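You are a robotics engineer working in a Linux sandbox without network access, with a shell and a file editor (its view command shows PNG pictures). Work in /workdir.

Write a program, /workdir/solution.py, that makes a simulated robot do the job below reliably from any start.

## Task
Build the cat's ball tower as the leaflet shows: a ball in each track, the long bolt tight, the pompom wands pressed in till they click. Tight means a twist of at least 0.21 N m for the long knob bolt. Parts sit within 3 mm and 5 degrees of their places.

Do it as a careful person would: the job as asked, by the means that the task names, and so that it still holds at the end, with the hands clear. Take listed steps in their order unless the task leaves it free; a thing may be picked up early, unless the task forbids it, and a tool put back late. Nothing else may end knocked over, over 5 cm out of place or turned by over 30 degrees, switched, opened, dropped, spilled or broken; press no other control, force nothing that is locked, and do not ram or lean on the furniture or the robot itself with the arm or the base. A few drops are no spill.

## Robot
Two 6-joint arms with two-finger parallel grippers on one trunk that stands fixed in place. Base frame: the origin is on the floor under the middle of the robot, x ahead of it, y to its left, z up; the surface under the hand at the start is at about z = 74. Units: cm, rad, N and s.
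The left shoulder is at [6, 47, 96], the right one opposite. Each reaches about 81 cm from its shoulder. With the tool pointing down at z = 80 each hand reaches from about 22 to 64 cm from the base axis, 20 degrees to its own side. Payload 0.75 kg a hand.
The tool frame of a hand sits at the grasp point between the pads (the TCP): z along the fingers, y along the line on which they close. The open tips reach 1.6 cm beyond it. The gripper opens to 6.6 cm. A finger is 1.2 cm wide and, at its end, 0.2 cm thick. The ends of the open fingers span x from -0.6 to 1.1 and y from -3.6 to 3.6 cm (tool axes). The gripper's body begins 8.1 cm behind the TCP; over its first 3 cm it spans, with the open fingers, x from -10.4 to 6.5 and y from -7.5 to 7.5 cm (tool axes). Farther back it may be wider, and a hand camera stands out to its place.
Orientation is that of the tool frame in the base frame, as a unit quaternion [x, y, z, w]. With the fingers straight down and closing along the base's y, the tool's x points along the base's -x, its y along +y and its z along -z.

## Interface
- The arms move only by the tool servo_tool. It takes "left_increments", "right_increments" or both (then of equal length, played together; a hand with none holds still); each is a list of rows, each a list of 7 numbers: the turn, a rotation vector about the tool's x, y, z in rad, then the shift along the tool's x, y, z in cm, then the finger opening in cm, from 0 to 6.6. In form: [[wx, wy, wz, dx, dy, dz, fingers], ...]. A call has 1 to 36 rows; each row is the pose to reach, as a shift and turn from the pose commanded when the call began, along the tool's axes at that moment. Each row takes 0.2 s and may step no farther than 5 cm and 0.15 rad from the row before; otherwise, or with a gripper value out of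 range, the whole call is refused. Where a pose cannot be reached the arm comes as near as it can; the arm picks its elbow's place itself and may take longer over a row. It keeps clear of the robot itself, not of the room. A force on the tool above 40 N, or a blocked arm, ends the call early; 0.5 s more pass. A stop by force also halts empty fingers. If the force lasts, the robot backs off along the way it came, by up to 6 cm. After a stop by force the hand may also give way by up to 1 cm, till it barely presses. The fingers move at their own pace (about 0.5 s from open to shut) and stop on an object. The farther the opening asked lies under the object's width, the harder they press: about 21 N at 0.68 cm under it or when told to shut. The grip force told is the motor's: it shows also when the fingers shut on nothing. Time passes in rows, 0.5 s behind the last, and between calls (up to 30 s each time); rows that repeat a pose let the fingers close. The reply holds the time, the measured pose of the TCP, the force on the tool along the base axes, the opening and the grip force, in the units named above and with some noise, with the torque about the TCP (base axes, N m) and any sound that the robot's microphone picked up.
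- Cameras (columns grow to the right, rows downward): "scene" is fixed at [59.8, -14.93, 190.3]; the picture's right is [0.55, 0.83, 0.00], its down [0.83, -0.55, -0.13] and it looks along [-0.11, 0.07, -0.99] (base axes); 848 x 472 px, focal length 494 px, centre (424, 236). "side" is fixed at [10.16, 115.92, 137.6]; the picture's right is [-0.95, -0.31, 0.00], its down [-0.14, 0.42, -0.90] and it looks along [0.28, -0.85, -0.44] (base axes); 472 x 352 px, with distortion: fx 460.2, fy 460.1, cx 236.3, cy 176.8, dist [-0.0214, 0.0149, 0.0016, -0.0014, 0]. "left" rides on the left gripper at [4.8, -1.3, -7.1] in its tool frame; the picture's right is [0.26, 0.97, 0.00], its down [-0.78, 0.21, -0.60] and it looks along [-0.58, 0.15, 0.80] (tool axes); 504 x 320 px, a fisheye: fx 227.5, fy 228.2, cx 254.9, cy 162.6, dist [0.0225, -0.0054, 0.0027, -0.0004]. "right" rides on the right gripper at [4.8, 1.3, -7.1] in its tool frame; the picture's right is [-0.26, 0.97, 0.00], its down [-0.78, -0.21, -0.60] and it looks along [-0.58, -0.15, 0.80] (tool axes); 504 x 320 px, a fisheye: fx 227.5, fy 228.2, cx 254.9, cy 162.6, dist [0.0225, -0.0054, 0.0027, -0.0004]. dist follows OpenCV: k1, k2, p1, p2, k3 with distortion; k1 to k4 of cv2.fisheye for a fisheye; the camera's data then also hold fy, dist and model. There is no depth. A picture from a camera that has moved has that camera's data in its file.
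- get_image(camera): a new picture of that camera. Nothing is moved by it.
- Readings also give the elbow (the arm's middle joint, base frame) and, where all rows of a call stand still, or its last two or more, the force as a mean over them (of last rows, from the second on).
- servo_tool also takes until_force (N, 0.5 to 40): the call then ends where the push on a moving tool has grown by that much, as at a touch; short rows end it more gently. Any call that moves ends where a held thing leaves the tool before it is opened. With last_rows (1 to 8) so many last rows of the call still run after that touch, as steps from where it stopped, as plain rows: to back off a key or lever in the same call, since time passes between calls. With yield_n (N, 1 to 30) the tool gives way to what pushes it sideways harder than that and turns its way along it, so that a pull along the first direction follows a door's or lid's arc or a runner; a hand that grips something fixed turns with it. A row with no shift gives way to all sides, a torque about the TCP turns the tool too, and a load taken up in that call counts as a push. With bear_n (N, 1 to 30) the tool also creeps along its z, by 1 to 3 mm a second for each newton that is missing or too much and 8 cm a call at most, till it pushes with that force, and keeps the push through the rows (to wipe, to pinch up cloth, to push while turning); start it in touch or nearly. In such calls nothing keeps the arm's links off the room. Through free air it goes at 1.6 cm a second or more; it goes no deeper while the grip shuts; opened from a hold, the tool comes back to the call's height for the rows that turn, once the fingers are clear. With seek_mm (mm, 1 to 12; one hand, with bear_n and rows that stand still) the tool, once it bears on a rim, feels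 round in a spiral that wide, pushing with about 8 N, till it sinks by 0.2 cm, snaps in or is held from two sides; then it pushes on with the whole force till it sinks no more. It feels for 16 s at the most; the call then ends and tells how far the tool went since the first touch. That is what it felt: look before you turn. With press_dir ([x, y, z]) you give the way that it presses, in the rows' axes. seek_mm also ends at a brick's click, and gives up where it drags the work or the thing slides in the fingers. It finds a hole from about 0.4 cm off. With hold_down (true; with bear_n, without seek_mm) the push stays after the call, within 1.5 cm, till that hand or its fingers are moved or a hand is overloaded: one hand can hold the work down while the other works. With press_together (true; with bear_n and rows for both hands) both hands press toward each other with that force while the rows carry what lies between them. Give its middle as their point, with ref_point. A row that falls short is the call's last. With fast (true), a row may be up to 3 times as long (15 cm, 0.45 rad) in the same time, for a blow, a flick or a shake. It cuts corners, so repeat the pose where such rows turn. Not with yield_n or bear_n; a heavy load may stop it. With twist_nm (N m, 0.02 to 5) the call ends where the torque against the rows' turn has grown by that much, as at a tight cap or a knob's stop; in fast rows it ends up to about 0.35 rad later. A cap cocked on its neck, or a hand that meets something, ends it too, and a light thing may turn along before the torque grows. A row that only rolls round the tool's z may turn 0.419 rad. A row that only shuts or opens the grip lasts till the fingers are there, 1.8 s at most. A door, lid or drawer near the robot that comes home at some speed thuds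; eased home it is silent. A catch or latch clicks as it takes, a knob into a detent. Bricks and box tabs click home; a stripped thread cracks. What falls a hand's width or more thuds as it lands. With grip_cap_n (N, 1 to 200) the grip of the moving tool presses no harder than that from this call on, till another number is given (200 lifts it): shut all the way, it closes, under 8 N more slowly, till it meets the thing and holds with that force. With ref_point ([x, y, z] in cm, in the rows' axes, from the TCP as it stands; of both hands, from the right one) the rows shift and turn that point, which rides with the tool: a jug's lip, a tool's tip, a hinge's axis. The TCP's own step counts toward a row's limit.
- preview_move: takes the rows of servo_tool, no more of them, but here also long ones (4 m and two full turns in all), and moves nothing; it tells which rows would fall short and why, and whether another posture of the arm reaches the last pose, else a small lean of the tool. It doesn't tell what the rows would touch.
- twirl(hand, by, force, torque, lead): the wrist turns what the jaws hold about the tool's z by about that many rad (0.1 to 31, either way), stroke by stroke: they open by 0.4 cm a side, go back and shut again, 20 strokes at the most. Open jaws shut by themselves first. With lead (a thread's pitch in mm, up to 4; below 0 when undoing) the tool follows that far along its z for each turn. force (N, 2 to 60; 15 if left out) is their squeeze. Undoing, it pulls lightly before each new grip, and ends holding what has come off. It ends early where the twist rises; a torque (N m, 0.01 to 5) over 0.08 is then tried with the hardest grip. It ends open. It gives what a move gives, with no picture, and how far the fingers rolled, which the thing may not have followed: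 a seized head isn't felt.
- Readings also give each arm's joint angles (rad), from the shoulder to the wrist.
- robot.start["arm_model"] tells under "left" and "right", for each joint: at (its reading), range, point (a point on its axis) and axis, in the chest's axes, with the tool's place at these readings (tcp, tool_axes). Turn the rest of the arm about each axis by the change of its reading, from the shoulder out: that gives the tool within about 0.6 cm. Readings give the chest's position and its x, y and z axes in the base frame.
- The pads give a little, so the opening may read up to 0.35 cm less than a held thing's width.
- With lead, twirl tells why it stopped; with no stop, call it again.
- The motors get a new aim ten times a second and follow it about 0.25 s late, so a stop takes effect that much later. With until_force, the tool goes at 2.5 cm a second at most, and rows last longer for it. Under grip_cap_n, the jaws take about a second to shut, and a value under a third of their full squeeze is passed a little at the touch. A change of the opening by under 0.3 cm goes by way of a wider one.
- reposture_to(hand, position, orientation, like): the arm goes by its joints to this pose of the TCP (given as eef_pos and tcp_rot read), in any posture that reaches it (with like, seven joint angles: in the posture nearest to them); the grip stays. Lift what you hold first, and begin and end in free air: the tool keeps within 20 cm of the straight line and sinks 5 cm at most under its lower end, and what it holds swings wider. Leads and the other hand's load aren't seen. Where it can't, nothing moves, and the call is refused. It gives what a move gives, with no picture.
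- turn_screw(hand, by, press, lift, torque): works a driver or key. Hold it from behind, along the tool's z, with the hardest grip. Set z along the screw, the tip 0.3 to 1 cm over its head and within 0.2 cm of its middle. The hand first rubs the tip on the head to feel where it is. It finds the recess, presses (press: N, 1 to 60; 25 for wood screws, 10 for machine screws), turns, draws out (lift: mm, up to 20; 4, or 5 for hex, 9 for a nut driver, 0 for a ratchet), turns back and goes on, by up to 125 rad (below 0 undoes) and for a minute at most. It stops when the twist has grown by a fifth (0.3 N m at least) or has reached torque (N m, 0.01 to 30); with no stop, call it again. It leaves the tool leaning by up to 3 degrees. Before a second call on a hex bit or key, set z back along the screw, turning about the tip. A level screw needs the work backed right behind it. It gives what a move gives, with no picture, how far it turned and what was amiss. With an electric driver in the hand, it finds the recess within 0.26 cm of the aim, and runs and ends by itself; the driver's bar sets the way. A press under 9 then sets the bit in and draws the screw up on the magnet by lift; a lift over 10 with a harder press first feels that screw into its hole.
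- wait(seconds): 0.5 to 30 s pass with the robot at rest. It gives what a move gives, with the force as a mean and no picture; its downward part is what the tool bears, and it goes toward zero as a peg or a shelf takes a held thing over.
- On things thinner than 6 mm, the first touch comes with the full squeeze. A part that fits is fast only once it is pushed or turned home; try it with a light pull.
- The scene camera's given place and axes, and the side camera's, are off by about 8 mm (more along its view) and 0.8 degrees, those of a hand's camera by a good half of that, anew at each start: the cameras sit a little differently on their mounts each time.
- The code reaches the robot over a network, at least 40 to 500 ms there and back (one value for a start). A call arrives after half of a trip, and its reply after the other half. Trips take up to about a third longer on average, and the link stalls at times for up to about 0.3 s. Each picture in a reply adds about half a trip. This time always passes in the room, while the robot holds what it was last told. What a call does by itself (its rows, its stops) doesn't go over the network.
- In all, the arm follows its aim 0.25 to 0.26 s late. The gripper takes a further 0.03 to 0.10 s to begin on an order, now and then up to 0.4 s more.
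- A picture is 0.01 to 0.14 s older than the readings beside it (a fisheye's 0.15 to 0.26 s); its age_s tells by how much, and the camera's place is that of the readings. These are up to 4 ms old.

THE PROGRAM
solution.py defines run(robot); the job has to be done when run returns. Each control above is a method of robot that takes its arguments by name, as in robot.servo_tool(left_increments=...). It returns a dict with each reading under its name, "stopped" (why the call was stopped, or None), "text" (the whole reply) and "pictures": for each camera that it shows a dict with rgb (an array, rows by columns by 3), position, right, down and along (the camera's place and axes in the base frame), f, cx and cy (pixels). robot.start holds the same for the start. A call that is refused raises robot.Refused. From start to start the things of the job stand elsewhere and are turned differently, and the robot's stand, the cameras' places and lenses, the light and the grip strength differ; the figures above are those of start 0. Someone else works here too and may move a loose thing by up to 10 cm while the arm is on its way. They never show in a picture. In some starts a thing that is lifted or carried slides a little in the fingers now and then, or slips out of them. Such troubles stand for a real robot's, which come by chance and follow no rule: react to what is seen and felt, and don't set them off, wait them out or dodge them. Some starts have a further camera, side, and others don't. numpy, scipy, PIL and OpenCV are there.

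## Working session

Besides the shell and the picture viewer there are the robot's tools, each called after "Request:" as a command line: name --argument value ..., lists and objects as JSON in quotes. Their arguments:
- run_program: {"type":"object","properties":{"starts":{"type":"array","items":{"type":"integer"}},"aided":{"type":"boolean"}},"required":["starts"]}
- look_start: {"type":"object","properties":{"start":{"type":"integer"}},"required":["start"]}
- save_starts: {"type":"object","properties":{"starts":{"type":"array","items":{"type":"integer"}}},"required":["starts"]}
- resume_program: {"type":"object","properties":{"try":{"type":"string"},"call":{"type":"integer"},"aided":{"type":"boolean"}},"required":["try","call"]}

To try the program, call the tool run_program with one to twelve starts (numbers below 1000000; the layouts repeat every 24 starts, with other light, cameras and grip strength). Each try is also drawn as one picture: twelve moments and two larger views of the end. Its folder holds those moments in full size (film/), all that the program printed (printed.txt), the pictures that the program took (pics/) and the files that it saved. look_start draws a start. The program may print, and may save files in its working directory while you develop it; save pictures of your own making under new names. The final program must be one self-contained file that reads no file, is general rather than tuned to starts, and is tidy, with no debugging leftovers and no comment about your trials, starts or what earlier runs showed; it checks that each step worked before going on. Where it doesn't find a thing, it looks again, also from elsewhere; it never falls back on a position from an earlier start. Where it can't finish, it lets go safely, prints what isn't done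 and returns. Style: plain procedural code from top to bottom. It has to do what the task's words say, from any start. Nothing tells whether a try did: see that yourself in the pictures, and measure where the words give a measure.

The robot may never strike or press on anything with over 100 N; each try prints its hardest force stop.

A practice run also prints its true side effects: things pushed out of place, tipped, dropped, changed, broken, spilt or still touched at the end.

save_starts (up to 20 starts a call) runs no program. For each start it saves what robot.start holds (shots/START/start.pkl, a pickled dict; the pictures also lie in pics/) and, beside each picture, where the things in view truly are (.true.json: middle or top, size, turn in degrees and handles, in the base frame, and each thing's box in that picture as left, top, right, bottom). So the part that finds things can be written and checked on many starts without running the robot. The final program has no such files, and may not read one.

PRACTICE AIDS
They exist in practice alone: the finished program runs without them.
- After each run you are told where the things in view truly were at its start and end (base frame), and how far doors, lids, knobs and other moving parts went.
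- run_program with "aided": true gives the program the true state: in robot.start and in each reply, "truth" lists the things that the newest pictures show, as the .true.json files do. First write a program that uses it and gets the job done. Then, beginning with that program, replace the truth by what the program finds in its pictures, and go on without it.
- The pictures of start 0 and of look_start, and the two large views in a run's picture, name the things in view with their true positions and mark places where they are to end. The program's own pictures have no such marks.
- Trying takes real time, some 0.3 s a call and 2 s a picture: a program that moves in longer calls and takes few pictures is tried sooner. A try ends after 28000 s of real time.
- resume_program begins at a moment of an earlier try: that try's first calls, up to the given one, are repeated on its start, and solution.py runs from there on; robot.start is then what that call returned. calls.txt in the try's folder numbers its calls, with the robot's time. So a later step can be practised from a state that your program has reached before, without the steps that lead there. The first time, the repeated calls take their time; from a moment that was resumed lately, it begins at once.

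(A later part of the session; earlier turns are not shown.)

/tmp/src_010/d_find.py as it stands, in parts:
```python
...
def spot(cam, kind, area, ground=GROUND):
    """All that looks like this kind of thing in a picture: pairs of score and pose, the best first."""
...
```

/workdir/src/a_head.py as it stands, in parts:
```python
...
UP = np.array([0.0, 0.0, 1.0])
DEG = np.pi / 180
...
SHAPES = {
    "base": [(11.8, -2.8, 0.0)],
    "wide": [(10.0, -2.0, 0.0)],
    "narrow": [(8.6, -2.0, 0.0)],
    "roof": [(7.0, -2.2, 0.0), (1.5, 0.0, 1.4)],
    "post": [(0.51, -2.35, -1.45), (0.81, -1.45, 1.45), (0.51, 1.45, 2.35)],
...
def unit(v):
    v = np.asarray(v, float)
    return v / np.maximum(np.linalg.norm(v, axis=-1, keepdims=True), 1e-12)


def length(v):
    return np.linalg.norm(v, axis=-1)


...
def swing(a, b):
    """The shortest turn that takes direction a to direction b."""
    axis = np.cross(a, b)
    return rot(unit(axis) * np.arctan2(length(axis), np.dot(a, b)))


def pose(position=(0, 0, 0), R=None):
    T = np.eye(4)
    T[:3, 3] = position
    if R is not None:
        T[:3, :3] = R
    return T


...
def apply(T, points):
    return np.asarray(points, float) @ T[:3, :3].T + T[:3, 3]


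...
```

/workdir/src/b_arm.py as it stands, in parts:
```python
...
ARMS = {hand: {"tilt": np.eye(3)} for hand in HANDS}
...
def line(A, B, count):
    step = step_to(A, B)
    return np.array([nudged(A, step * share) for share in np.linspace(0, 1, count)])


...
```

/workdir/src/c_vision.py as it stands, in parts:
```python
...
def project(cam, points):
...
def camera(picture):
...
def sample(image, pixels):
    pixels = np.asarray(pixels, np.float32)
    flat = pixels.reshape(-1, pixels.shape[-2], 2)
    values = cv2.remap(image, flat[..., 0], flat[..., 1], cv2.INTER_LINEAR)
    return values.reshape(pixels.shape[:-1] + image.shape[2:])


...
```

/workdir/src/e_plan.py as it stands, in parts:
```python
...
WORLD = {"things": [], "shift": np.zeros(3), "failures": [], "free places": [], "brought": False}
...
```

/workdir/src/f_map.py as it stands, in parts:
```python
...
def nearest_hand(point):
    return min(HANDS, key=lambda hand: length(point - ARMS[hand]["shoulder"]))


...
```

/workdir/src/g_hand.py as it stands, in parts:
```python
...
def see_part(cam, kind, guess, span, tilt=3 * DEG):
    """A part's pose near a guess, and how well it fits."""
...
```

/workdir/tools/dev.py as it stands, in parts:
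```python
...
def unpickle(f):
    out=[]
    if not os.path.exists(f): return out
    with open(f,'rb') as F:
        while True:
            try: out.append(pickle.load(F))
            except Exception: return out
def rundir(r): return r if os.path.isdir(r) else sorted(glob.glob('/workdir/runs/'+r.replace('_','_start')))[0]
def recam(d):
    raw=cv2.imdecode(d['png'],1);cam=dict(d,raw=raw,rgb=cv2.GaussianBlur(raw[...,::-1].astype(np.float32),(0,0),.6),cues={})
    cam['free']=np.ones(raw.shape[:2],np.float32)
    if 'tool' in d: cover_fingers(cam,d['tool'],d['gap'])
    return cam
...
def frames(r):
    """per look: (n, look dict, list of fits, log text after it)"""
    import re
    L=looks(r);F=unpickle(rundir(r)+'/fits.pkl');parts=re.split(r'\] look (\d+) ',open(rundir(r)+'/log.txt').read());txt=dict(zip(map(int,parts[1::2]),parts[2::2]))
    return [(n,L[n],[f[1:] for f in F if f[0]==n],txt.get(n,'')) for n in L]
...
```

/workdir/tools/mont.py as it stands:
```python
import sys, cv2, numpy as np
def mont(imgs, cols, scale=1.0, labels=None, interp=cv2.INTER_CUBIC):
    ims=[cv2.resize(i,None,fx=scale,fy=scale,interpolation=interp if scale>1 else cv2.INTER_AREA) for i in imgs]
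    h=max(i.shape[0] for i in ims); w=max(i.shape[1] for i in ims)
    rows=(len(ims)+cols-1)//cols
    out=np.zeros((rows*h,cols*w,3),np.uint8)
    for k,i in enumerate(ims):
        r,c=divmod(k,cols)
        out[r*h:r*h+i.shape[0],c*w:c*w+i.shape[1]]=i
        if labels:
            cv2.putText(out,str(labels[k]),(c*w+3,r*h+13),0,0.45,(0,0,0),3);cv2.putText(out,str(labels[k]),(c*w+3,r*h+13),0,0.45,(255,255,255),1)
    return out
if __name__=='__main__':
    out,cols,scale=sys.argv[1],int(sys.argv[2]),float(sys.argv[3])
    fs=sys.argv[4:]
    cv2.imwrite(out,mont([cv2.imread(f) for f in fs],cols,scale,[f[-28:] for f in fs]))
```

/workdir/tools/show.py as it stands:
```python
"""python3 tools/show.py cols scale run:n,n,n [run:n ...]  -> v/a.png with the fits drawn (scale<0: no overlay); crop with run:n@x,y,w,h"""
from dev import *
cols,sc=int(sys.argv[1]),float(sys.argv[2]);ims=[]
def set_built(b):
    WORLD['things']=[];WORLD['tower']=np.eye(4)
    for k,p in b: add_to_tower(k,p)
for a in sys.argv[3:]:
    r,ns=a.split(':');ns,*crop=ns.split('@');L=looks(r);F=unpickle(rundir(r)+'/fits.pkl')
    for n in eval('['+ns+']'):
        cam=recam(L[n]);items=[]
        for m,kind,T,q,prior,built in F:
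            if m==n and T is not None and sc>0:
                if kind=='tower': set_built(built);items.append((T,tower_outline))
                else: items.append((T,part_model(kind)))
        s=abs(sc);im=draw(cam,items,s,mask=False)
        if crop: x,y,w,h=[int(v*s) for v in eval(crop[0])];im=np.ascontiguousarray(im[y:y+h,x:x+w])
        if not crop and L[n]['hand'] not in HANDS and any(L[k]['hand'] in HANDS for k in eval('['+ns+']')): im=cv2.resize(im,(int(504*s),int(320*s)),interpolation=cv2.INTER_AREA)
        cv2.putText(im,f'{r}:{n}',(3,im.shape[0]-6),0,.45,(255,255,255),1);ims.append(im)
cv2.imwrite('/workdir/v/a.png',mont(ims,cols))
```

```bash
cd /workdir; for s in 25 26 31 34 37 40 43 47; do echo == $s; awk '/STATE 15/{p=1} p' runs/012_start$s/log.txt | grep -E "pick bolt|fit bolt|gap|TROUBLE|look .* (left|right)" | awk '/look/{l=$4;next} /fit bolt/{last=l" "$0; if(l!=pl){if(buf)print buf}; buf=last; pl=l; next} {if(buf)print buf; buf=""; print}' | sed -E 's/\[[0-9]+ [0-9]+s\] +//; s/ +/ /g' | cut -c1-95 | head -14; done
```

```text
== 25
pick bolt left [65.37 11.75 76.05] 18.85 lean 60.0 z -3.0 lying
190 fit bolt q 0.73 [64.88 12.76 76.11] axis [-0.25 0.96 0.1 ] [-0.49 1.01 0.07 1.73 0.52 -2.79
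191 fit bolt q 0.66 [65.04 12.63 75.68] axis [-0.26 0.96 0.1 ] [ 0.17 -0.12 -0.43 0.17 0.04 0.3
192 fit bolt q 0.72 [65.48 12.43 75.72] axis [-0.26 0.96 0.09] [ 0.44 -0.21 0.05 -0.65 -0.18 0.
gap bolt 0.47
193 fit bolt q 0.81 [65.59 12.79 80.42] axis [-0.23 0.97 0.04] [ 0.07 0.43 -0.26 -2.49 -0.52 -1
TROUBLE the bolt does not come to sit well in a hand
pick bolt left [53.03 29.78 75.71] 4.1 lean 52.0 z -14.3 lying
195 fit bolt q 0.77 [52.5 30.39 76.91] axis [ 0.16 -0.98 0.12] [-0.54 0.61 1.19 -1.26 -0.27 -1.
196 fit bolt q 0.83 [52.52 30.39 76.65] axis [ 0.16 -0.98 0.13] [ 0.02 0. -0.26 -0.41 -0.07 -0.
197 fit bolt q 0.68 [52.65 30.54 76.34] axis [ 0.15 -0.98 0.14] [ 0.13 0.15 -0.32 -0.43 -0.07 -
TROUBLE the arm was stopped on its way
pick bolt left [52.72 30.1 75.85] 11.38 lean 52.0 z -14.3 lying
199 fit bolt q 0.72 [52.47 30.39 76.87] axis [ 0.16 -0.98 0.12] [-0.25 0.29 1.03 -2.07 -0.41 -2
== 26
pick bolt right [ 64.66 -23.74 76.18] 13.43 lean 105.0 z -14.0 lying
189 fit bolt q 0.7 [ 63.57 -22.87 75.33] axis [0.09 1. 0.04] [ 0.11 0.43 -0.25 -2.15 0.21 -0.62
190 fit bolt q 0.73 [ 63.78 -22.8 75.37] axis [0.09 1. 0.03] [ 0.21 0.07 0.04 -0.24 0.02 -0.26]
191 fit bolt q 0.7 [ 63.91 -22.9 75.34] axis [0.07 1. 0.06] [ 0.13 -0.1 -0.03 1.41 -0.1 1.2 ]
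TROUBLE the fingers do not get to the bolt
pick bolt right [ 64.19 -23.39 75.93] 20.39 lean 90.0 z -4.5 lying
193 fit bolt q 0.7 [ 64.35 -23.57 75.95] axis [0.07 0.99 0.1 ] [ 0.16 -0.18 0.01 1.66 -0.21 3.8
194 fit bolt q 0.72 [ 63.54 -22.32 75.36] axis [0.07 0.99 0.09] [-0.82 1.25 -0.59 -0.67 0.04 0.
195 fit bolt q 0.78 [ 63.95 -22.38 75.37] axis [0.06 0.99 0.1 ] [ 0.41 -0.06 0.01 0.34 -0.02 0.
196 fit bolt q 0.78 [ 63.91 -22.39 75.49] axis [0.02 1. 0.08] [-0.04 -0.01 0.13 -0.8 -0. 2.73]
TROUBLE the fingers do not get to the bolt
pick bolt right [ 63.87 -22.86 75.76] 27.23 lean 105.0 z -14.0 lying
198 fit bolt q 0.65 [ 63.62 -22.53 75.21] axis [-0.03 0.99 0.12] [ 0.09 0.3 -0.15 3.05 -0.19 2.
199 fit bolt q 0.68 [ 64.6 -23.59 75.05] axis [0.02 1. 0.06] [ 0.28 0.03 -1.01 -0.39 0.2 0.13]
== 31
pick bolt right [ 54.9 -26.35 76.37] 7.48 lean 90.0 z -12.0 lying
144 fit bolt q 0.71 [ 55.45 -26.06 77.2 ] axis [0.72 0.67 0.19] [-1.18 -0.96 1.12 4.37 -4.77 0.
145 fit bolt q 0.76 [ 55.52 -26.76 77.27] axis [0.74 0.65 0.17] [ 0.07 -0.7 0.07 -0.74 0.97 -2.
146 fit bolt q 0.76 [ 55.09 -26.63 77.2 ] axis [0.73 0.66 0.17] [-0.43 0.13 -0.07 0.03 -0.05 1.
147 fit bolt q 0.7 [ 54.99 -26.62 77.26] axis [0.73 0.66 0.17] [-0.1 0.01 0.06 0.11 -0.12 0.14]
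TROUBLE the arm was stopped on its way
pick bolt right [ 55.22 -26.55 76.35] 13.93 lean 90.0 z -6.0 lying
149 fit bolt q 0.78 [ 55.55 -26.15 77.05] axis [0.73 0.67 0.1 ] [ 0.33 0.4 0.7 1.46 -1.57 -0.51
150 fit bolt q 0.8 [ 55.48 -25.93 76.64] axis [0.74 0.67 0.11] [-0.07 0.22 -0.41 0.27 -0.3 -0.2
151 fit bolt q 0.81 [ 55.23 -25.92 76.66] axis [0.73 0.67 0.12] [-0.25 0.01 0.02 0.22 -0.25 0.3
gap bolt 0.3
152 fit bolt q 0.5 [ 55.36 -25.79 81.66] axis [0.72 0.67 0.15] [ 0.14 0.08 0.05 1.45 -1.6 0.11]
TROUBLE the bolt does not come to sit well in a hand
pick bolt right [ 39.85 -16.55 76.11] 3.71 lean 52.0 z -14.3 lying
== 34
pick bolt right [ 47.79 -44.06 76. ] 18.44 lean 90.0 z -3.0 lying
187 fit bolt q 0.53 [ 47.55 -44.54 76.54] axis [-0.94 -0.32 0.08] [-0.01 0.05 -0.09 -0.59 1.06 
188 fit bolt q 0.58 [ 47.65 -44.47 76.55] axis [-0.95 -0.29 0.07] [ 0.18 -0.16 0.26 0.25 -0.84 
189 fit bolt q 0.74 [ 47.7 -44.29 76.43] axis [-0.96 -0.29 0.06] [ 0.04 0.18 -0.13 0.16 -0.52 -
gap bolt 0.46
190 fit bolt q 0.84 [ 47.73 -44.25 81.35] axis [-0.96 -0.29 0.06] [-0.03 0.01 0.05 -0.01 0.09 0
TROUBLE the bolt does not come to sit well in a hand
pick bolt right [ 47.56 -68.54 76.31] 4.69 lean 52.0 z -14.3 lying
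192 fit bolt q 0.74 [ 47.78 -68.21 76.87] axis [-0.49 -0.86 0.14] [ 0.22 0.33 0.57 -3.9 2.28 1.
193 fit bolt q 0.73 [ 48.07 -68.18 76.69] axis [-0.49 -0.86 0.14] [ 0.3 0.03 -0.18 -0.12 0.07 0
194 fit bolt q 0.74 [ 48.25 -68.17 76.56] axis [-0.48 -0.86 0.14] [ 0.18 0.01 -0.13 -0.01 0.01 
TROUBLE the fingers do not get to the bolt
pick bolt right [ 47.76 -68.48 75.95] 11.88 lean 58.0 z -14.3 lying
196 fit bolt q 0.71 [ 47.9 -68.19 76.93] axis [-0.49 -0.86 0.14] [ 0.15 0.29 0.99 -3.21 1.88 1.
== 37
pick bolt right [64.39 -2.53 75.98] 39.57 lean 90.0 z -10.0 lying
185 fit bolt q 0.76 [64.04 -1.47 76.68] axis [0.03 0.99 0.1 ] [-0.35 1.06 0.7 1.71 -0.04 0.79]
186 fit bolt q 0.71 [63.9 -1.66 76.46] axis [0.02 0.99 0.11] [-0.14 -0.19 -0.23 0.64 -0.02 0.47
187 fit bolt q 0.75 [63.76 -1.82 76.32] axis [0.02 0.99 0.12] [-0.14 -0.16 -0.14 0.45 -0.01 0.3
gap bolt 0.48
188 fit bolt q 0.82 [63.97 -2.2 80.77] axis [0.03 0.99 0.11] [ 0.03 -0.07 -0.11 -0.37 0.03 -0.1
TROUBLE the bolt does not come to sit well in a hand
pick bolt right [ 57.22 -57.13 75.69] 4.64 lean 52.0 z -14.3 lying
190 fit bolt q 0.78 [ 57.64 -58.29 77.14] axis [0.91 0.37 0.19] [ 0.42 -1.17 1.45 1.87 -5.26 4.
191 fit bolt q 0.79 [ 57.5 -58.39 77.16] axis [0.92 0.34 0.2 ] [-0.14 -0.1 0.02 0.31 -0.61 -1.5
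192 fit bolt q 0.72 [ 57.74 -58.21 76.54] axis [0.91 0.35 0.21] [ 0.24 0.18 -0.63 0.33 -0.9 0.8
TROUBLE the arm was stopped on its way
pick bolt right [ 57.91 -58.05 75.69] 10.98 lean 52.0 z -14.3 lying
194 fit bolt q 0.79 [ 57.47 -58.42 77.08] axis [0.93 0.34 0.12] [-0.51 -0.1 0.8 0.61 -1.79 0.12
== 40
pick bolt right [ 72.3 -27.38 75.7 ] 22.1 lean 105.0 z -10.0 lying
229 fit bolt q 0.51 [ 70.84 -27.02 75.4 ] axis [-0.28 0.95 0.13] [ 0.11 0.24 -0.15 3.04 0.38 3.
TROUBLE the bolt is not where it was seen
pick bolt right [ 72.29 -27.39 75.69] 29.68 lean 105.0 z -10.0 lying
231 fit bolt q 0.36 [ 70.11 -29.33 76.29] axis [0.24 0.97 0.07] [-0.02 -0.11 0. -0.15 0.06 -0.1
TROUBLE the bolt is not where it was seen
pick bolt right [ 72.3 -27.38 75.69] 37.06 lean 105.0 z -10.0 lying
233 fit bolt q 0.51 [ 71.09 -26.54 75.1 ] axis [-0.28 0.94 0.18] [ 0.08 0.35 -0.62 6.08 0.7 6.4
TROUBLE the bolt is not where it was seen
pick bolt right [ 73.86 -47.92 76.08] 18.09 lean 90.0 z -3.0 lying
235 fit bolt q 0.32 [ 74.4 -47.6 75.45] axis [ 0.27 -0.96 -0. ] [-0.5 0.51 -0.48 3.94 1.15 -0.2
TROUBLE the bolt is not where it was seen
pick bolt right [ 72.3 -27.38 75.69] 41.87 lean 105.0 z -10.0 lying
237 fit bolt q 0.56 [ 70.65 -27.59 75.63] axis [-0.31 0.94 0.16] [ 0.38 1.74 -0.32 4.53 1.29 3.
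== 43
pick bolt right [ 61.88 -17.38 75.99] 32.15 lean 90.0 z -4.5 lying
169 fit bolt q 0.86 [ 61.79 -17.61 76.01] axis [0.87 0.49 0.08] [-0.08 -0.22 0.01 0.24 -0.36 -1
170 fit bolt q 0.75 [ 61.8 -17.66 75.83] axis [0.87 0.49 0.08] [ 0. -0.05 -0.18 0.01 -0.02 0.18
171 fit bolt q 0.66 [ 61.71 -17.71 75.83] axis [0.87 0.49 0.07] [-0.08 -0.05 0.01 -0.17 0.3 -0.
TROUBLE the fingers do not get to the bolt
pick bolt right [ 61.85 -17.51 75.99] 39.45 lean 90.0 z -4.5 lying
173 fit bolt q 0.89 [ 61.82 -17.62 75.97] axis [0.87 0.49 0.08] [-0.03 -0.12 -0.02 0.41 -0.64 -
174 fit bolt q 0.81 [ 61.8 -17.67 75.83] axis [0.87 0.49 0.08] [-0.02 -0.05 -0.14 -0.01 0.02 0.
175 fit bolt q 0.79 [ 61.7 -17.74 75.83] axis [0.87 0.49 0.07] [-0.1 -0.06 -0. -0.31 0.54 -0.11
gap bolt 0.3
176 fit bolt q 0.64 [ 61.51 -17.95 80.78] axis [0.87 0.49 0.08] [-0.2 -0.12 -0.04 0.3 -0.54 0.1
TROUBLE the bolt does not come to sit well in a hand
pick bolt right [ 44.14 -34.4 76.02] 4.86 lean 52.0 z -14.3 lying
178 fit bolt q 0.9 [ 43.81 -33.59 77.17] axis [ 0.78 -0.62 0.12] [-0.33 0.81 1.15 -1.65 -2.14 -
== 47
pick bolt right [ 59.3 -28.52 76.07] 10.72 lean 58.0 z -14.3 lying
198 fit bolt q 0.74 [ 58.93 -28.99 75.84] axis [0.87 0.48 0.1 ] [-0.07 -0.02 0.14 0.35 -0.62 0.
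199 fit bolt q 0.73 [ 59. -29.34 76.2 ] axis [0.88 0.46 0.11] [ 0.07 -0.35 0.36 0.3 -0.51 -0.96
200 fit bolt q 0.8 [ 58.87 -29.22 76.13] axis [0.88 0.46 0.13] [-0.13 0.12 -0.07 0.43 -0.82 0.1
201 fit bolt q 0.73 [ 58.82 -29.15 76. ] axis [0.87 0.47 0.13] [-0.05 0.07 -0.13 0.19 -0.36 0.4
TROUBLE the arm was stopped on its way
pick bolt right [ 59.14 -28.95 75.98] 18.17 lean 58.0 z -14.3 lying
203 fit bolt q 0.76 [ 58.95 -28.99 75.81] axis [0.87 0.48 0.1 ] [-0.07 -0.03 0.13 0.44 -0.82 0.
204 fit bolt q 0.73 [ 59.55 -29.29 75.85] axis [0.88 0.46 0.13] [ 0.6 -0.3 0.05 0.63 -1.14 -0.9
205 fit bolt q 0.41 [ 59.3 -29.08 75.84] axis [0.88 0.46 0.13] [-0.26 0.22 -0.01 -0.03 0.06 0.2
TROUBLE the arm was stopped on its way
pick bolt right [ 59.34 -29.12 75.86] 25.29 lean 90.0 z -12.0 lying
207 fit bolt q 0.79 [ 59.09 -29.37 76.1 ] axis [0.88 0.46 0.14] [-0.05 -0.03 0.05 1.73 -3.24 -0
208 fit bolt q 0.68 [ 58.97 -29.12 75.97] axis [0.87 0.48 0.14] [-0.12 0.26 -0.13 0.07 -0.14 1.
```

```bash
cd /workdir; cat tools/dev.py; cat > tools/t.py <<'E'
from dev import *
for r,a,b in (('012_24',769,774),('012_24',781,784),('012_26',694,698),('012_43',602,606),('012_34',733,737)):
    for m in unpickle(rundir(r)+'/moves.pkl'):
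        if a<=m[0]<=b: print(r,m[0],m[4]['right_eef_pos'],m[4]['right_contact_force'],m[4]['right_wrist_torque'])
E
python3 tools/t.py
```

```text
import sys; sys.path.insert(0,'/workdir/tools')
import pickle,glob,os,json,time
for f in sorted(glob.glob('/workdir/src/[a-w]_*.py')): exec(compile(open(f).read(),f,'exec'))
from mont import mont
np.set_printoptions(precision=2,suppress=True,linewidth=200)
def draw(cam,items,s=1.0,mask=True,text=None):
    im=np.clip(cam['rgb'][...,::-1],0,255).astype(np.uint8).copy()
    if mask:
        e=cv2.morphologyEx((cam['free']>.5).astype(np.uint8),cv2.MORPH_GRADIENT,np.ones((2,2),np.uint8))>0; im[e]=(255,80,0)
    im=cv2.resize(im,None,fx=s,fy=s,interpolation=cv2.INTER_CUBIC)
    for T,model in items:
        for e in edges_for(cam,T,model):
            for u in project(cam,apply(T,e[0])):
                if np.abs(u).max()<3000: cv2.circle(im,tuple(np.round((u+.5)*s-.5).astype(int)),int(s>1.9),(255,0,255) if e[3] in('white','teal','bright') else (0,255,0),-1)
    if text: cv2.putText(im,text,(3,im.shape[0]-6),0,.45,(255,255,255),1)
    return im
def unpickle(f):
    out=[]
    if not os.path.exists(f): return out
    with open(f,'rb') as F:
        while True:
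            try: out.append(pickle.load(F))
            except Exception: return out
def rundir(r): return r if os.path.isdir(r) else sorted(glob.glob('/workdir/runs/'+r.replace('_','_start')))[0]
def recam(d):
    raw=cv2.imdecode(d['png'],1);cam=dict(d,raw=raw,rgb=cv2.GaussianBlur(raw[...,::-1].astype(np.float32),(0,0),.6),cues={})
    cam['free']=np.ones(raw.shape[:2],np.float32)
    if 'tool' in d: cover_fingers(cam,d['tool'],d['gap'])
    return cam
def looks(r): return {d['n']:d for d in unpickle(rundir(r)+'/looks.pkl')}
ARMS['left']['shoulder']=np.array([6.01,46.99,96.01]);ARMS['right']['shoulder']=np.array([6.01,-47.01,96.01])
def note(*a,**k): pass
keep_fit=keep_look=note_part=note
def set_built(b):
    WORLD['things']=[];WORLD['tower']=np.eye(4)
    for k,p in b: add_to_tower(k,p)
def frames(r):
    """per look: (n, look dict, list of fits, log text after it)"""
    import re
    L=looks(r);F=unpickle(rundir(r)+'/fits.pkl');parts=re.split(r'\] look (\d+) ',open(rundir(r)+'/log.txt').read());txt=dict(zip(map(int,parts[1::2]),parts[2::2]))
    return [(n,L[n],[f[1:] for f in F if f[0]==n],txt.get(n,'')) for n in L]
def load_state(r,tag=None):
    S=unpickle(rundir(r)+'/states.pkl');s=S[0] if tag is None else [s for s in S if s[2]==tag][0]
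    for h in HANDS: ARMS[h].update(s[3][h])
    WORLD.update(s[4]);return s
012_24 769 [35.74, -28.28, 78.26] [3.0, -0.5, 4.7] [-0.11, 0.23, 0.12]
012_24 771 [34.5, -27.68, 76.09] [6.2, -5.4, 23.5] [0.25, 0.35, 0.11]
012_24 772 [34.5, -27.64, 76.08] [7.8, -9.6, 30.8] [0.42, 0.38, 0.09]
012_24 774 [34.48, -27.69, 76.12] [-1.1, -1.4, 0.0] [-0.02, -0.17, 0.03]
012_24 781 [35.44, -28.86, 78.13] [2.0, 0.5, 4.1] [-0.04, 0.22, 0.1]
012_24 783 [34.35, -27.76, 75.96] [7.7, -9.5, 30.0] [-0.03, 0.47, 0.25]
012_24 784 [34.32, -27.77, 76.0] [-1.9, -1.0, 2.7] [-0.08, -0.26, -0.04]
012_26 694 [62.67, -36.6, 76.99] [-13.5, -4.4, 12.0] [0.0, 0.47, 0.12]
012_26 695 [62.77, -36.54, 76.96] [2.6, -2.0, 17.9] [-0.13, 0.62, 0.12]
012_26 697 [63.18, -36.58, 76.73] [-11.5, 0.4, 17.2] [-0.06, 0.3, 0.01]
012_26 698 [63.24, -36.56, 76.61] [7.1, 2.0, 21.9] [-0.03, 0.58, 0.1]
012_43 603 [59.21, -19.06, 75.83] [7.1, 3.8, 0.3] [0.05, -0.05, 0.02]
012_43 604 [59.03, -19.2, 75.76] [-13.1, -7.2, -0.5] [0.15, -0.16, -0.02]
012_43 605 [59.17, -19.11, 76.31] [-12.6, -7.5, 1.7] [-0.08, 0.04, 0.03]
012_43 606 [59.63, -18.87, 76.81] [-19.3, -10.2, 2.4] [0.08, -0.2, -0.01]
012_34 733 [55.11, -56.8, 76.21] [-11.3, 1.6, 11.1] [0.09, 0.18, 0.13]
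012_34 734 [55.14, -56.79, 76.18] [0.6, -6.0, 15.6] [0.31, 0.36, 0.15]
012_34 736 [55.15, -56.79, 76.17] [-10.9, -0.2, 18.5] [0.11, 0.08, -0.09]
012_34 737 [55.16, -56.77, 76.17] [-10.1, -0.6, 22.3] [0.12, 0.1, -0.11]
```

```bash
cd /workdir; python3 tools/show.py 3 -5 012_44:161,166@190,15,110,130 012_24:189@200,25,110,130
```

```text
(no output)
```

View /workdir/v/a.png

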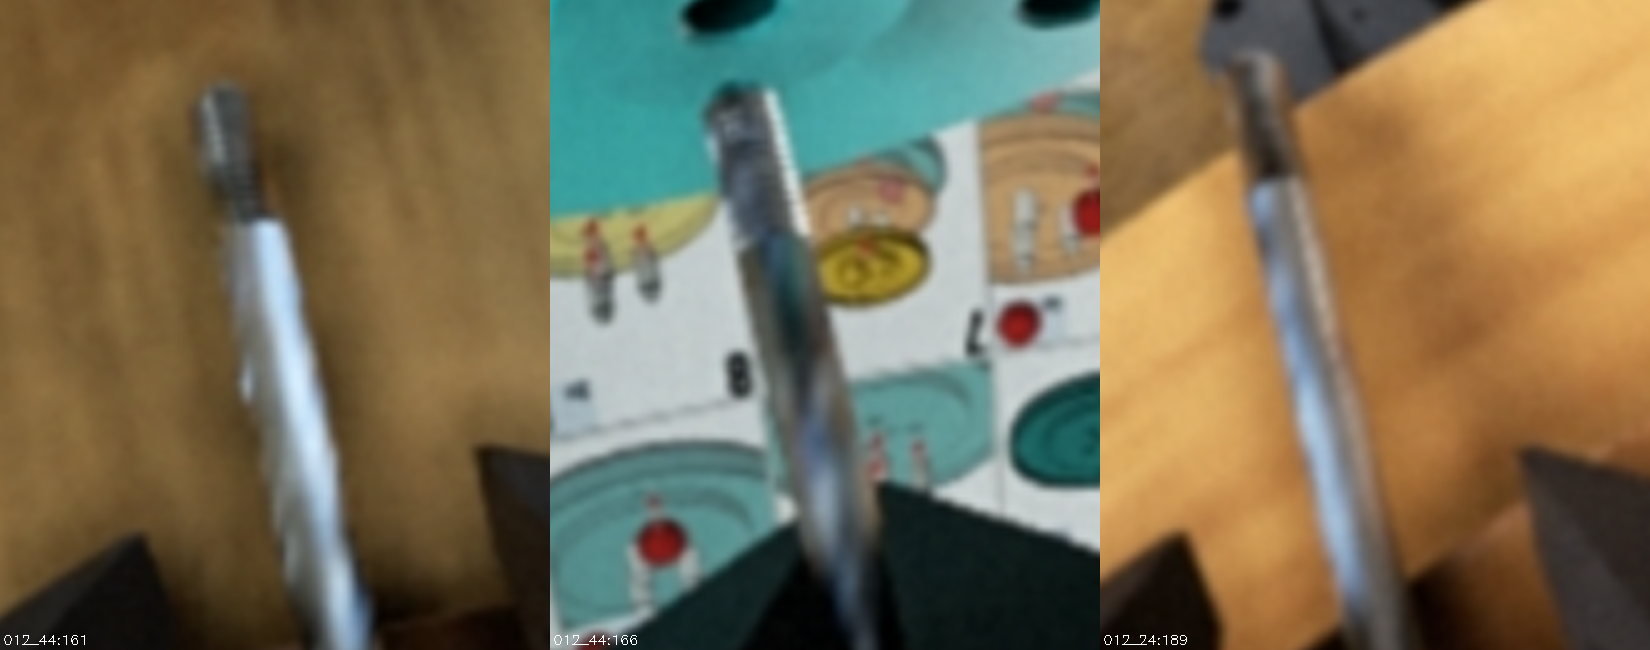

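```bash
cd /workdir; grep -h -A14 '"name": "[a-z ]*bolt' shots/0/pics/000_scene.true.json shots/20/pics/000_scene.true.json 2>/dev/null| head -5; ls shots/0 shots/0/pics; python3 - <<'E'
import json,glob
for s in (0,1,2,3,20):
    f=glob.glob(f'/workdir/shots/{s}/pics/*scene*.true.json')[0]
    d=json.load(open(f)); d=d if isinstance(d,list) else d.get('things',d)
    for t in d:
        if 'bolt' in t['name']: print(s,t)
E
```

```text
shots/0:
pics
start.pkl

shots/0/pics:
000_left.json
000_left.png
000_left.true.json
000_right.json
000_right.png
000_right.true.json
000_scene.json
000_scene.png
000_scene.true.json
000_side.json
000_side.png
000_side.true.json
```

```bash
cd /workdir; cat src/f_map.py
```

```text
# ---------------------------------------------------------------- the map of the table

CONVINCING = {"base": 0.5, "wide": 0.45, "narrow": 0.6, "roof": 0.6, "ball": 0.68, "wand": 0.68, "bolt": 0.55, "post": 0.72}


def part_model(kind):
    return lambda eye: outline(kind, eye, range(3))


def tower_outline(eye):
    """The edges in sight of all that is built, in the base's frame."""
    built = [thing for thing in things("built") if thing["kind"] != "ball"]
    discs = [thing for thing in built if thing["kind"] in DISCS]
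    edges = []
    for thing in built:
        kind, place = thing["kind"], thing["place"]
        if kind == "bolt" or kind == "post" and place[2, 3] < discs[-1]["place"][2, 3]:
            continue
        own = outline(kind, apply(inverse(place), eye), range(3))
        for points, tangents, outward, name, reach in own[:1] if kind in DISCS and thing is not discs[-1] else own:
            edge = apply(place, points), tangents @ place[:3, :3].T, outward @ place[:3, :3].T, name, reach
            edges.append((edge, thing))
    points = np.vstack([edge[0] for edge, _ in edges])
    hidden = np.zeros(len(points), bool)
    for thing in built:
        foreign = np.concatenate([np.full(len(edge[0]), owner is not thing) for edge, owner in edges])
        inward = inverse(thing["place"])
        for radius, bottom, top in SHAPES[thing["kind"]]:
            hidden |= foreign & pierces(apply(inward, eye), apply(inward, points), (radius + 0.08, bottom, top), 1.0)
    parts = np.split(hidden, np.cumsum([len(edge[0]) for edge, _ in edges])[:-1])
    return [only(edge, ~part) for (edge, _), part in zip(edges, parts)]


def move_tower(T):
    WORLD["tower"] = pose([*T[:2, 3], TABLE - SHAPES["base"][0][1]], rot_z(bearing(T[:3, 0])))
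    for thing in things("built"):
        thing["T"] = WORLD["tower"] @ thing["place"]


def add_to_tower(kind, place):
    WORLD["things"].append({"kind": kind, "state": "built", "place": place, "T": WORLD["tower"] @ place})


def shift_map(shift):
    """A close look corrects the whole map, and in part the scene camera's place."""
    shift = np.array([*shift[:2], 0.0])
    WORLD["shift"] = np.clip(WORLD["shift"] + 0.5 * shift, -3.5, 3.5)
    WORLD["tower"] = shifted(WORLD["tower"], shift)
    for thing in WORLD["things"]:
        thing["T"] = shifted(thing["T"], shift)


def turn_tower(cam, T):
    """Turns the tower's pose about its axis onto the holes and pegs in the picture."""
    def model(eye):
        return [edge for edge in tower_outline(eye) if edge[3] in ("dark", "white", "pink")]

    turns = [T @ pose(R=rot_z(angle * DEG)) for angle in range(-60, 61, 4)]
    scores = np.ravel([match(cam, turned, model, np.zeros((1, 3)), 0.25) + np.zeros(1) for turned in turns])
    return turns[scores.argmax()] if scores.max() > scores[15] + 0.15 else T


def see_tower(hand, cam, before=(), still=False):
    """Finds the tower in a hand's picture, near where that hand saw it last, and sets the hand level by it.

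    Before it stand parts (kind, pose, margin in pixels). For a hand that has kept still, the tower can only have slid.
    """
    arm, view = ARMS[hand], dict(cam, free=cam["free"].copy())
    for part in before:
        cover_part(view, *part)
    guess = arm["tower"]
    spread = [0.3, 0.3, 0.002, 1e-4, 1e-4, DEG] if still else [2, 2, 2, DEG, DEG, 4 * DEG]
    T, quality = fit(view, guess, tower_outline, spread)
    if quality < 0.7:
        rough = search(view, guess, tower_outline, 3.5, 0.5, (0.0,) if still else (-0.8, 0.0, 0.8))
        T, quality = best_of((T, quality), fit(view, rough, tower_outline, spread, reaches=(14, 10, 6, 4, 2)))
    if not still:
        T, quality = best_of((T, quality), fit(view, turn_tower(view, T), tower_outline, spread, reaches=(5, 3, 2)))
    keep_fit(cam, "tower", T, quality, guess)  # dev
    if quality < 0.4:
        raise Trouble("the tower is not where it was")
    if not still or length(step_to(guess, T) * [1, 1, 0, 0, 0, 3]) > 0.12:
        arm["tower"] = level_hand(hand, cam, T)


def scene_view(robot, name="scene"):
    cam = camera(listen(robot.get_image(camera=name))["pictures"][name])
    if name == "scene":
        cam["T"] = shifted(cam["T"], WORLD["shift"])
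    for hand in HANDS:
        cover_arm(cam, hand, 1.0)
    keep_look(cam, name)  # dev
    return cam


def top_disc():
    return [thing for thing in things("built") if thing["kind"] in DISCS][-1]


def before_disc(cam, point, among):
    eye = cam["T"][:3, 3]
    return any(pierces(apply(inverse(disc["T"]), eye), apply(inverse(disc["T"]), [point]), SHAPES[disc["kind"]][0])[0]
               for disc in among if disc["kind"] in DISCS)


def over_tower(cam, point):
    return before_disc(cam, point, things("built"))


def has_pompom(cam, T):
    """Tells a wand's foot from a post."""
    return sample(cue(cam, "pink"), project(cam, apply(T, np.outer([-1, 1], POMPOM_HEIGHT * UP)))).max() > 0.7


def loose_in(cam, kind, area):
    """Loose things of a kind in a picture, on the table or left on top of the tower, the likeliest first."""
    top = top_disc()
    found = [pair for pair in spot(cam, kind, area) if not over_tower(cam, pair[1][:3, 3])]
    if kind != "ball":
        reach = 4 if kind in DISCS else SHAPES[top["kind"]][0][0]
        ground = top["T"][2, 3] + (3.5 if kind in DISCS else -GROOVE / 2)
        found += [pair for pair in spot(cam, kind, around(top["T"][:3, 3], reach), ground) if over_tower(cam, pair[1][:3, 3])]
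    found = [{"kind": kind, "state": "loose", "T": T, "score": score - 0.25 * (kind == "post" and has_pompom(cam, T))}
             for score, T in found]
    return sorted(found, key=lambda thing: 0.08 * failures_at(thing) - thing["score"])


def failures_at(thing):
    return sum(kind == thing["kind"] and length((place - thing["T"][:3, 3])[:2]) < 2 for kind, place in WORLD["failures"])


def holders_in(cam, area):
    """The bolt's tall holder in the scene camera's picture or, till it is known, all bores that may be its top."""
    top = BOARD - SHAPES["tube"][0][1]
    if "tube pixel" in WORLD:
        return [{"kind": "tube", "state": "fixed", "T": pose(at_height(cam, WORLD["tube pixel"], top))}]
    near = things("loose", "bolt") + things("loose", "wand") + things("loose", "narrow")
    found = []
    for point, depth in sorted(spot_bores(cam, area, top), key=lambda bore: -bore[1]):
        gaps = [distance_to(thing["kind"], thing["T"], np.array([[*point[:2], BOARD + 1, 0]])) for thing in near]
        if depth > 0.22 and 0.3 < min(gaps, default=0) < 12 and not before_disc(cam, point, WORLD["things"]):
            found.append({"kind": "tube", "state": "doubtful", "T": pose(point)})
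    return found


def survey(robot):
    """With both arms out of the way, maps the tower and all loose parts anew."""
    for hand in HANDS:
        park(robot, hand)
    cam = scene_view(robot)
    for span, step in ((2.5, 0.4), (14, 0.7)):
        rough = search(cam, WORLD["tower"], tower_outline, span, step)
        T, quality = fit(cam, rough, tower_outline, [2, 2, 0.3, 0.01, 0.01, 0.1], reaches=(4, 3, 2))
        if quality > 0.6:
            move_tower(T)
            break
    keep_fit(cam, "tower", T, quality)  # dev
    WORLD["things"] = things("built") + things("fixed", "mast")
    WORLD["view"] = cam
    middle = WORLD["middle"] + WORLD["shift"]
    WORLD["area"] = area = np.array([middle[0] - 26, middle[0] + 19, middle[1] - 64, middle[1] + 58])
    WORLD["things"].append({"kind": "wall", "state": "fixed", "T": pose(middle - [0, 69, 0], rot_x(-np.pi / 2))})
    WORLD["things"].append({"kind": "trunk", "state": "fixed", "T": np.eye(4)})
    foot = spot_leaflet(cam, middle)
    if foot is not None:
        WORLD["things"].append({"kind": "leaflet", "state": "fixed", "T": pose(foot, rot_y(-75 * DEG)) @ pose([8, 0, 0])})
    for thing in things("built"):
        if thing["kind"] not in DISCS + ("ball",):
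            cover_part(cam, thing["kind"], thing["T"], 1)
    for kind, count in COUNTS.items():
        wanted = count - len(things("built", kind))
        for thing in loose_in(cam, kind, area)[:wanted] if wanted else []:
            if thing["score"] > CONVINCING[kind]:
                WORLD["things"].append(thing)
                keep_fit(cam, kind, thing["T"], thing["score"], quiet=True)  # dev
                if kind not in DISCS:
                    cover_part(cam, kind, thing["T"], 0)
    WORLD["things"] += holders_in(cam, area)
    note("survey", {k: [int(100 * t["score"]) for t in things("loose", k)] for k in COUNTS}, len(things("doubtful")))  # dev


def look_down(robot, hand, point, distance, lean=5):
    """A picture of a place from above, or None where this hand cannot take one."""
    toward = bearing(point - ARMS[hand]["shoulder"])
    ways = np.array([(turn, each, more) for turn in (0, -30, 30) for each in (5, 15, 25, 35, 45) for more in (0, 6, 12, 18)])
    tools = np.array([drawn_back(pinching(point, aim(toward + turn * DEG, each * DEG)), distance + more)
                      for turn, each, more in ways])
    cost = effort(hand, tools, 6.6) + ((ways[:, 1] - lean) / 30) ** 2 + ways[:, 2] / 3
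    if not np.isfinite(cost.min()):
        return None
    park(robot, other(hand))
    ARMS[hand].update(opening=6.6, tower=WORLD["tower"])
    travel(robot, hand, tools[cost.argmin()])
    return look(robot, hand)


def nearest_hand(point):
    return min(HANDS, key=lambda hand: length(point - ARMS[hand]["shoulder"]))


def other_views(robot, area):
    """Pictures of the table from elsewhere: the side camera's if there is one, then the hands' all over it."""
    if "side" in robot.start["pictures"]:
        yield scene_view(robot, "side"), area
    for y in np.arange(area[2] + 14, area[3] - 8, 18):
        for x in (area[0] + 9, area[1] - 17):
            point = np.array([x, y, GROUND])
            cam = look_down(robot, nearest_hand(point), point, 20)
            if cam is not None:
                yield cam, np.clip(around(point, 18), area[[0, 0, 2, 2]], area[[1, 1, 3, 3]])


def hunt(robot, kind):
    """Looks from elsewhere for a part that the scene camera does not show clearly."""
    for thing in loose_in(WORLD["view"], kind, WORLD["area"])[:1]:
        if thing["score"] > 0.45 and not failures_at(thing):
            WORLD["things"].append(thing)
            return
    for cam, area in other_views(robot, WORLD["area"]):
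        for thing in things("built") + things("loose"):
            if thing["kind"] not in DISCS:
                cover_part(cam, thing["kind"], thing["T"], 8)
        for thing in loose_in(cam, kind, area)[:1]:
            if thing["score"] > CONVINCING[kind] - 0.1 and failures_at(thing) < 2:
                WORLD["things"].append(thing)
                return
    raise Trouble(f"no {kind} is to be seen")


def find_holder(robot):
    """Tells the bolt's tall holder, which the hands must keep clear of, from the low ones that look alike from above."""
    shifts, model = grid(2.5, 0.1), part_model("tube")
    for thing in sorted(things("doubtful")[:6], key=lambda bore: -bore["T"][0, 3]):
        point = thing["T"][:3, 3]
        cam = look_down(robot, nearest_hand(point), point, 9, 20)
        if cam is not None:
            rough = shifted(thing["T"], shifts[agreement(cam, thing["T"], model, shifts).argmax()])
            T, quality = fit(cam, rough, model, [1, 1, 0.5, DEG, DEG, 0.1], reaches=(4, 3, 2))
            keep_fit(cam, "tube", T, quality, thing["T"])  # dev
            if quality > 0.55:
                WORLD["tube pixel"] = project(WORLD["view"], point)
                return


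def find_base(robot):
    """Starts the map with the base, which each hand then measures from close by."""
    for hand in HANDS:
        park(robot, hand)
    area = np.array([25.0, 80.0, -60.0, 50.0])
    score, T = spot(scene_view(robot), "base", area, TABLE)[0]
    views = other_views(robot, area)
    while score < CONVINCING["base"]:
        cam, part = next(views, (None, None))
        if cam is None:
            raise Trouble("no base is to be seen")
        score, T = spot(cam, "base", part, TABLE)[0]
    WORLD.update(things=[], middle=T[:3, 3] - WORLD["shift"])
    move_tower(T)
    add_to_tower("base", np.eye(4))
    survey(robot)
    near = nearest_hand(T[:3, 3])
    for hand in (other(near), near):
        cam = look_down(robot, hand, WORLD["tower"][:3, 3] - 8 * (hand != near) * unit(T[:3, 3] - ARMS[hand]["shoulder"]), 11)
        T, quality = fit_disc(cam, WORLD["tower"], "base", 6) if cam else (None, 0)
        keep_fit(cam, "base", T, quality, WORLD["tower"])  # dev
        if quality > 0.5:
            T = level_hand(hand, cam, T)
        elif hand == near:
            raise Trouble("the base's holes are not to be seen")
    shift_map(T[:3, 3] - WORLD["tower"][:3, 3])
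    move_tower(T)
```

```bash
cd /workdir; cat > tools/t.py <<'E'
from dev import *
import dev
cases=[]
for s in (24,25,26,31,34,37,40,43,44,47):
    for n,d,F,txt in frames(f'012_{s}'):
        f=[f for f in F if f[0]=='bolt']
        if f and d['hand']!='scene' and f[0][3] is not None and d['gap']>1 and f[0][1][2,2]<.5: cases.append((s,n,d,f[0][3],f[0][1],f[0][2]))
print(len(cases))
pickle.dump(cases,open('/tmp/boltcases.pkl','wb'))
for rad in (0.3,0.26,0.22):
    SHAPES['bolt'][0]=(rad,-18.7,-.8)
    out=[]
    for s,n,d,prior,T0,q0 in cases[::2]:
        cam=recam(d)
        ax=unit(T0[:3,2]*[1,1,0])*.997+.075*UP
        g=pose(T0[:3,3]-6*T0[:3,2]+6*ax,swing(T0[:3,2],ax)@T0[:3,:3])
        T,q=see_part(cam,'bolt',g,.5,3*DEG)
        out.append((q,T[2,2],T[2,3],apply(T,-14*UP)[2]))
    out=np.array(out);print(rad,np.percentile(out,[10,50,90],axis=0).T)
E
OMP_NUM_THREADS=1 python3 tools/t.py; python3 tools/show.py 3 1.1 012_40:229,231,233,237,238,239
```

```text
154
0.3 [[ 0.54  0.74  0.83]
 [ 0.07  0.1   0.14]
 [75.43 76.27 76.96]
 [74.16 74.85 75.55]]
0.26 [[ 0.57  0.77  0.87]
 [ 0.07  0.09  0.13]
 [75.62 76.42 76.94]
 [74.38 75.11 75.64]]
0.22 [[ 0.51  0.69  0.86]
 [ 0.05  0.08  0.12]
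 [75.52 76.39 77.1 ]
 [74.4  75.14 76.  ]]
```

View /workdir/v/a.png

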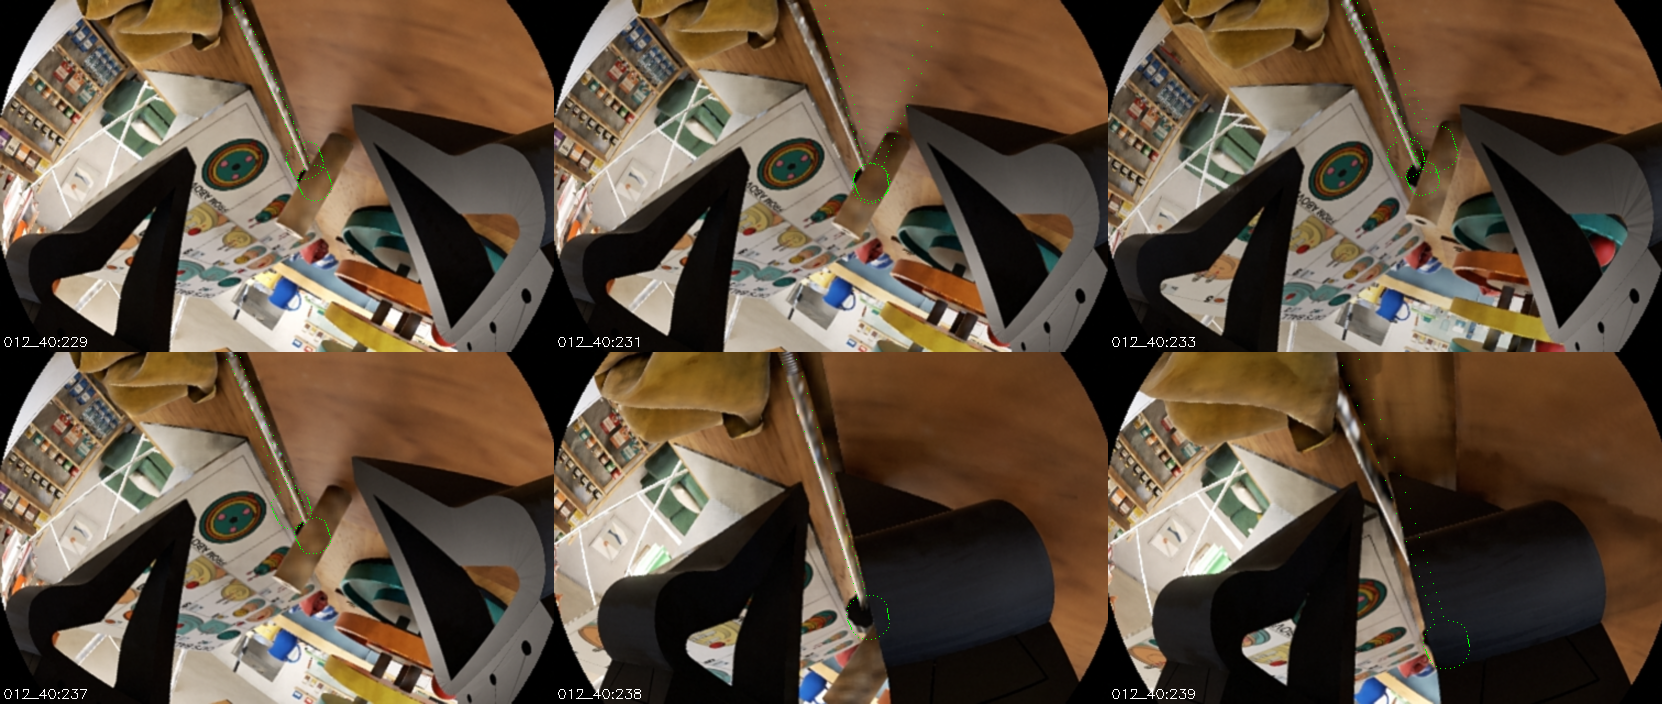

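```bash
cd /workdir; cat tools/truth.py | head -20; cat > tools/t.py <<'E'
from dev import *
ims=[]
for s in range(24):
    st=pickle.load(open(f'/workdir/shots/{s}/start.pkl','rb'))
    cam=camera(st['pictures']['scene'])
    WORLD['things']=[]
    sc,T=spot(cam,'bolt',np.array([22,82,-80,60.]))[0]
    c=apply(T,-9*UP)
    k=7
    xs,ys=np.meshgrid(c[0]+np.arange(14,-14,-1/k),c[1]+np.arange(16,-16,-1/k),indexing='ij')
    im=sample(np.asarray(st['pictures']['scene']['rgb']),project(cam,np.stack([xs,ys,0*xs+74.7],-1)))[...,::-1].copy()
    h=nearest_hand(c);d=[length((apply(T,-z*UP)-ARMS[h]['shoulder'])[:2]) for z in (0,9,18)]
    w=unit((ARMS[h]['shoulder']-c)[:2]);cv2.line(im,(112-int(60*w[1]),98-int(60*w[0])),(112-int(95*w[1]),98-int(95*w[0])),(0,255,0),1)
    cv2.putText(im,'%d %s %.0f %.0f %.0f'%(s,h[0],*d),(3,14),0,.5,(255,0,0),2);ims.append(im)
cv2.imwrite('/workdir/v/a.png',np.vstack([np.hstack(ims[i:i+6]) for i in range(0,24,6)]))
E
OMP_NUM_THREADS=1 python3 tools/t.py
```

```text
import json,glob,pickle,numpy as np
def truth(s):
    out=[]
    for f in sorted(glob.glob(f'/workdir/shots/{s}/pics/*.true.json')):
        for t in json.load(open(f))['things']:
            if not any(o['name']==t['name'] and o['centre']==t['centre'] for o in out): out.append(t)
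    return out
if __name__=='__main__':
  for s in range(24):
    T=truth(s)
    d=pickle.load(open(f'shots/{s}/start.pkl','rb'))
    p=d['pictures']
    print(s,list(p),p['scene']['position'],p['scene']['f'],p['scene']['rgb'].shape[:2],p['scene'].get('model'),p['left']['f'],p['left']['rgb'].shape[:2],p['left'].get('model'),d['chest position'])
    print('   ',' | '.join(f"{t['name'].split()[0] if 'track' in t['name'] else t['name'].split()[-1]} {t['centre'][0]},{t['centre'][1]},{t['foot_top_z'][0]} y{t['yaw']:.0f} t{t['tilt']}" for t in T if t['name'] not in('tower post','cat ball')))
```

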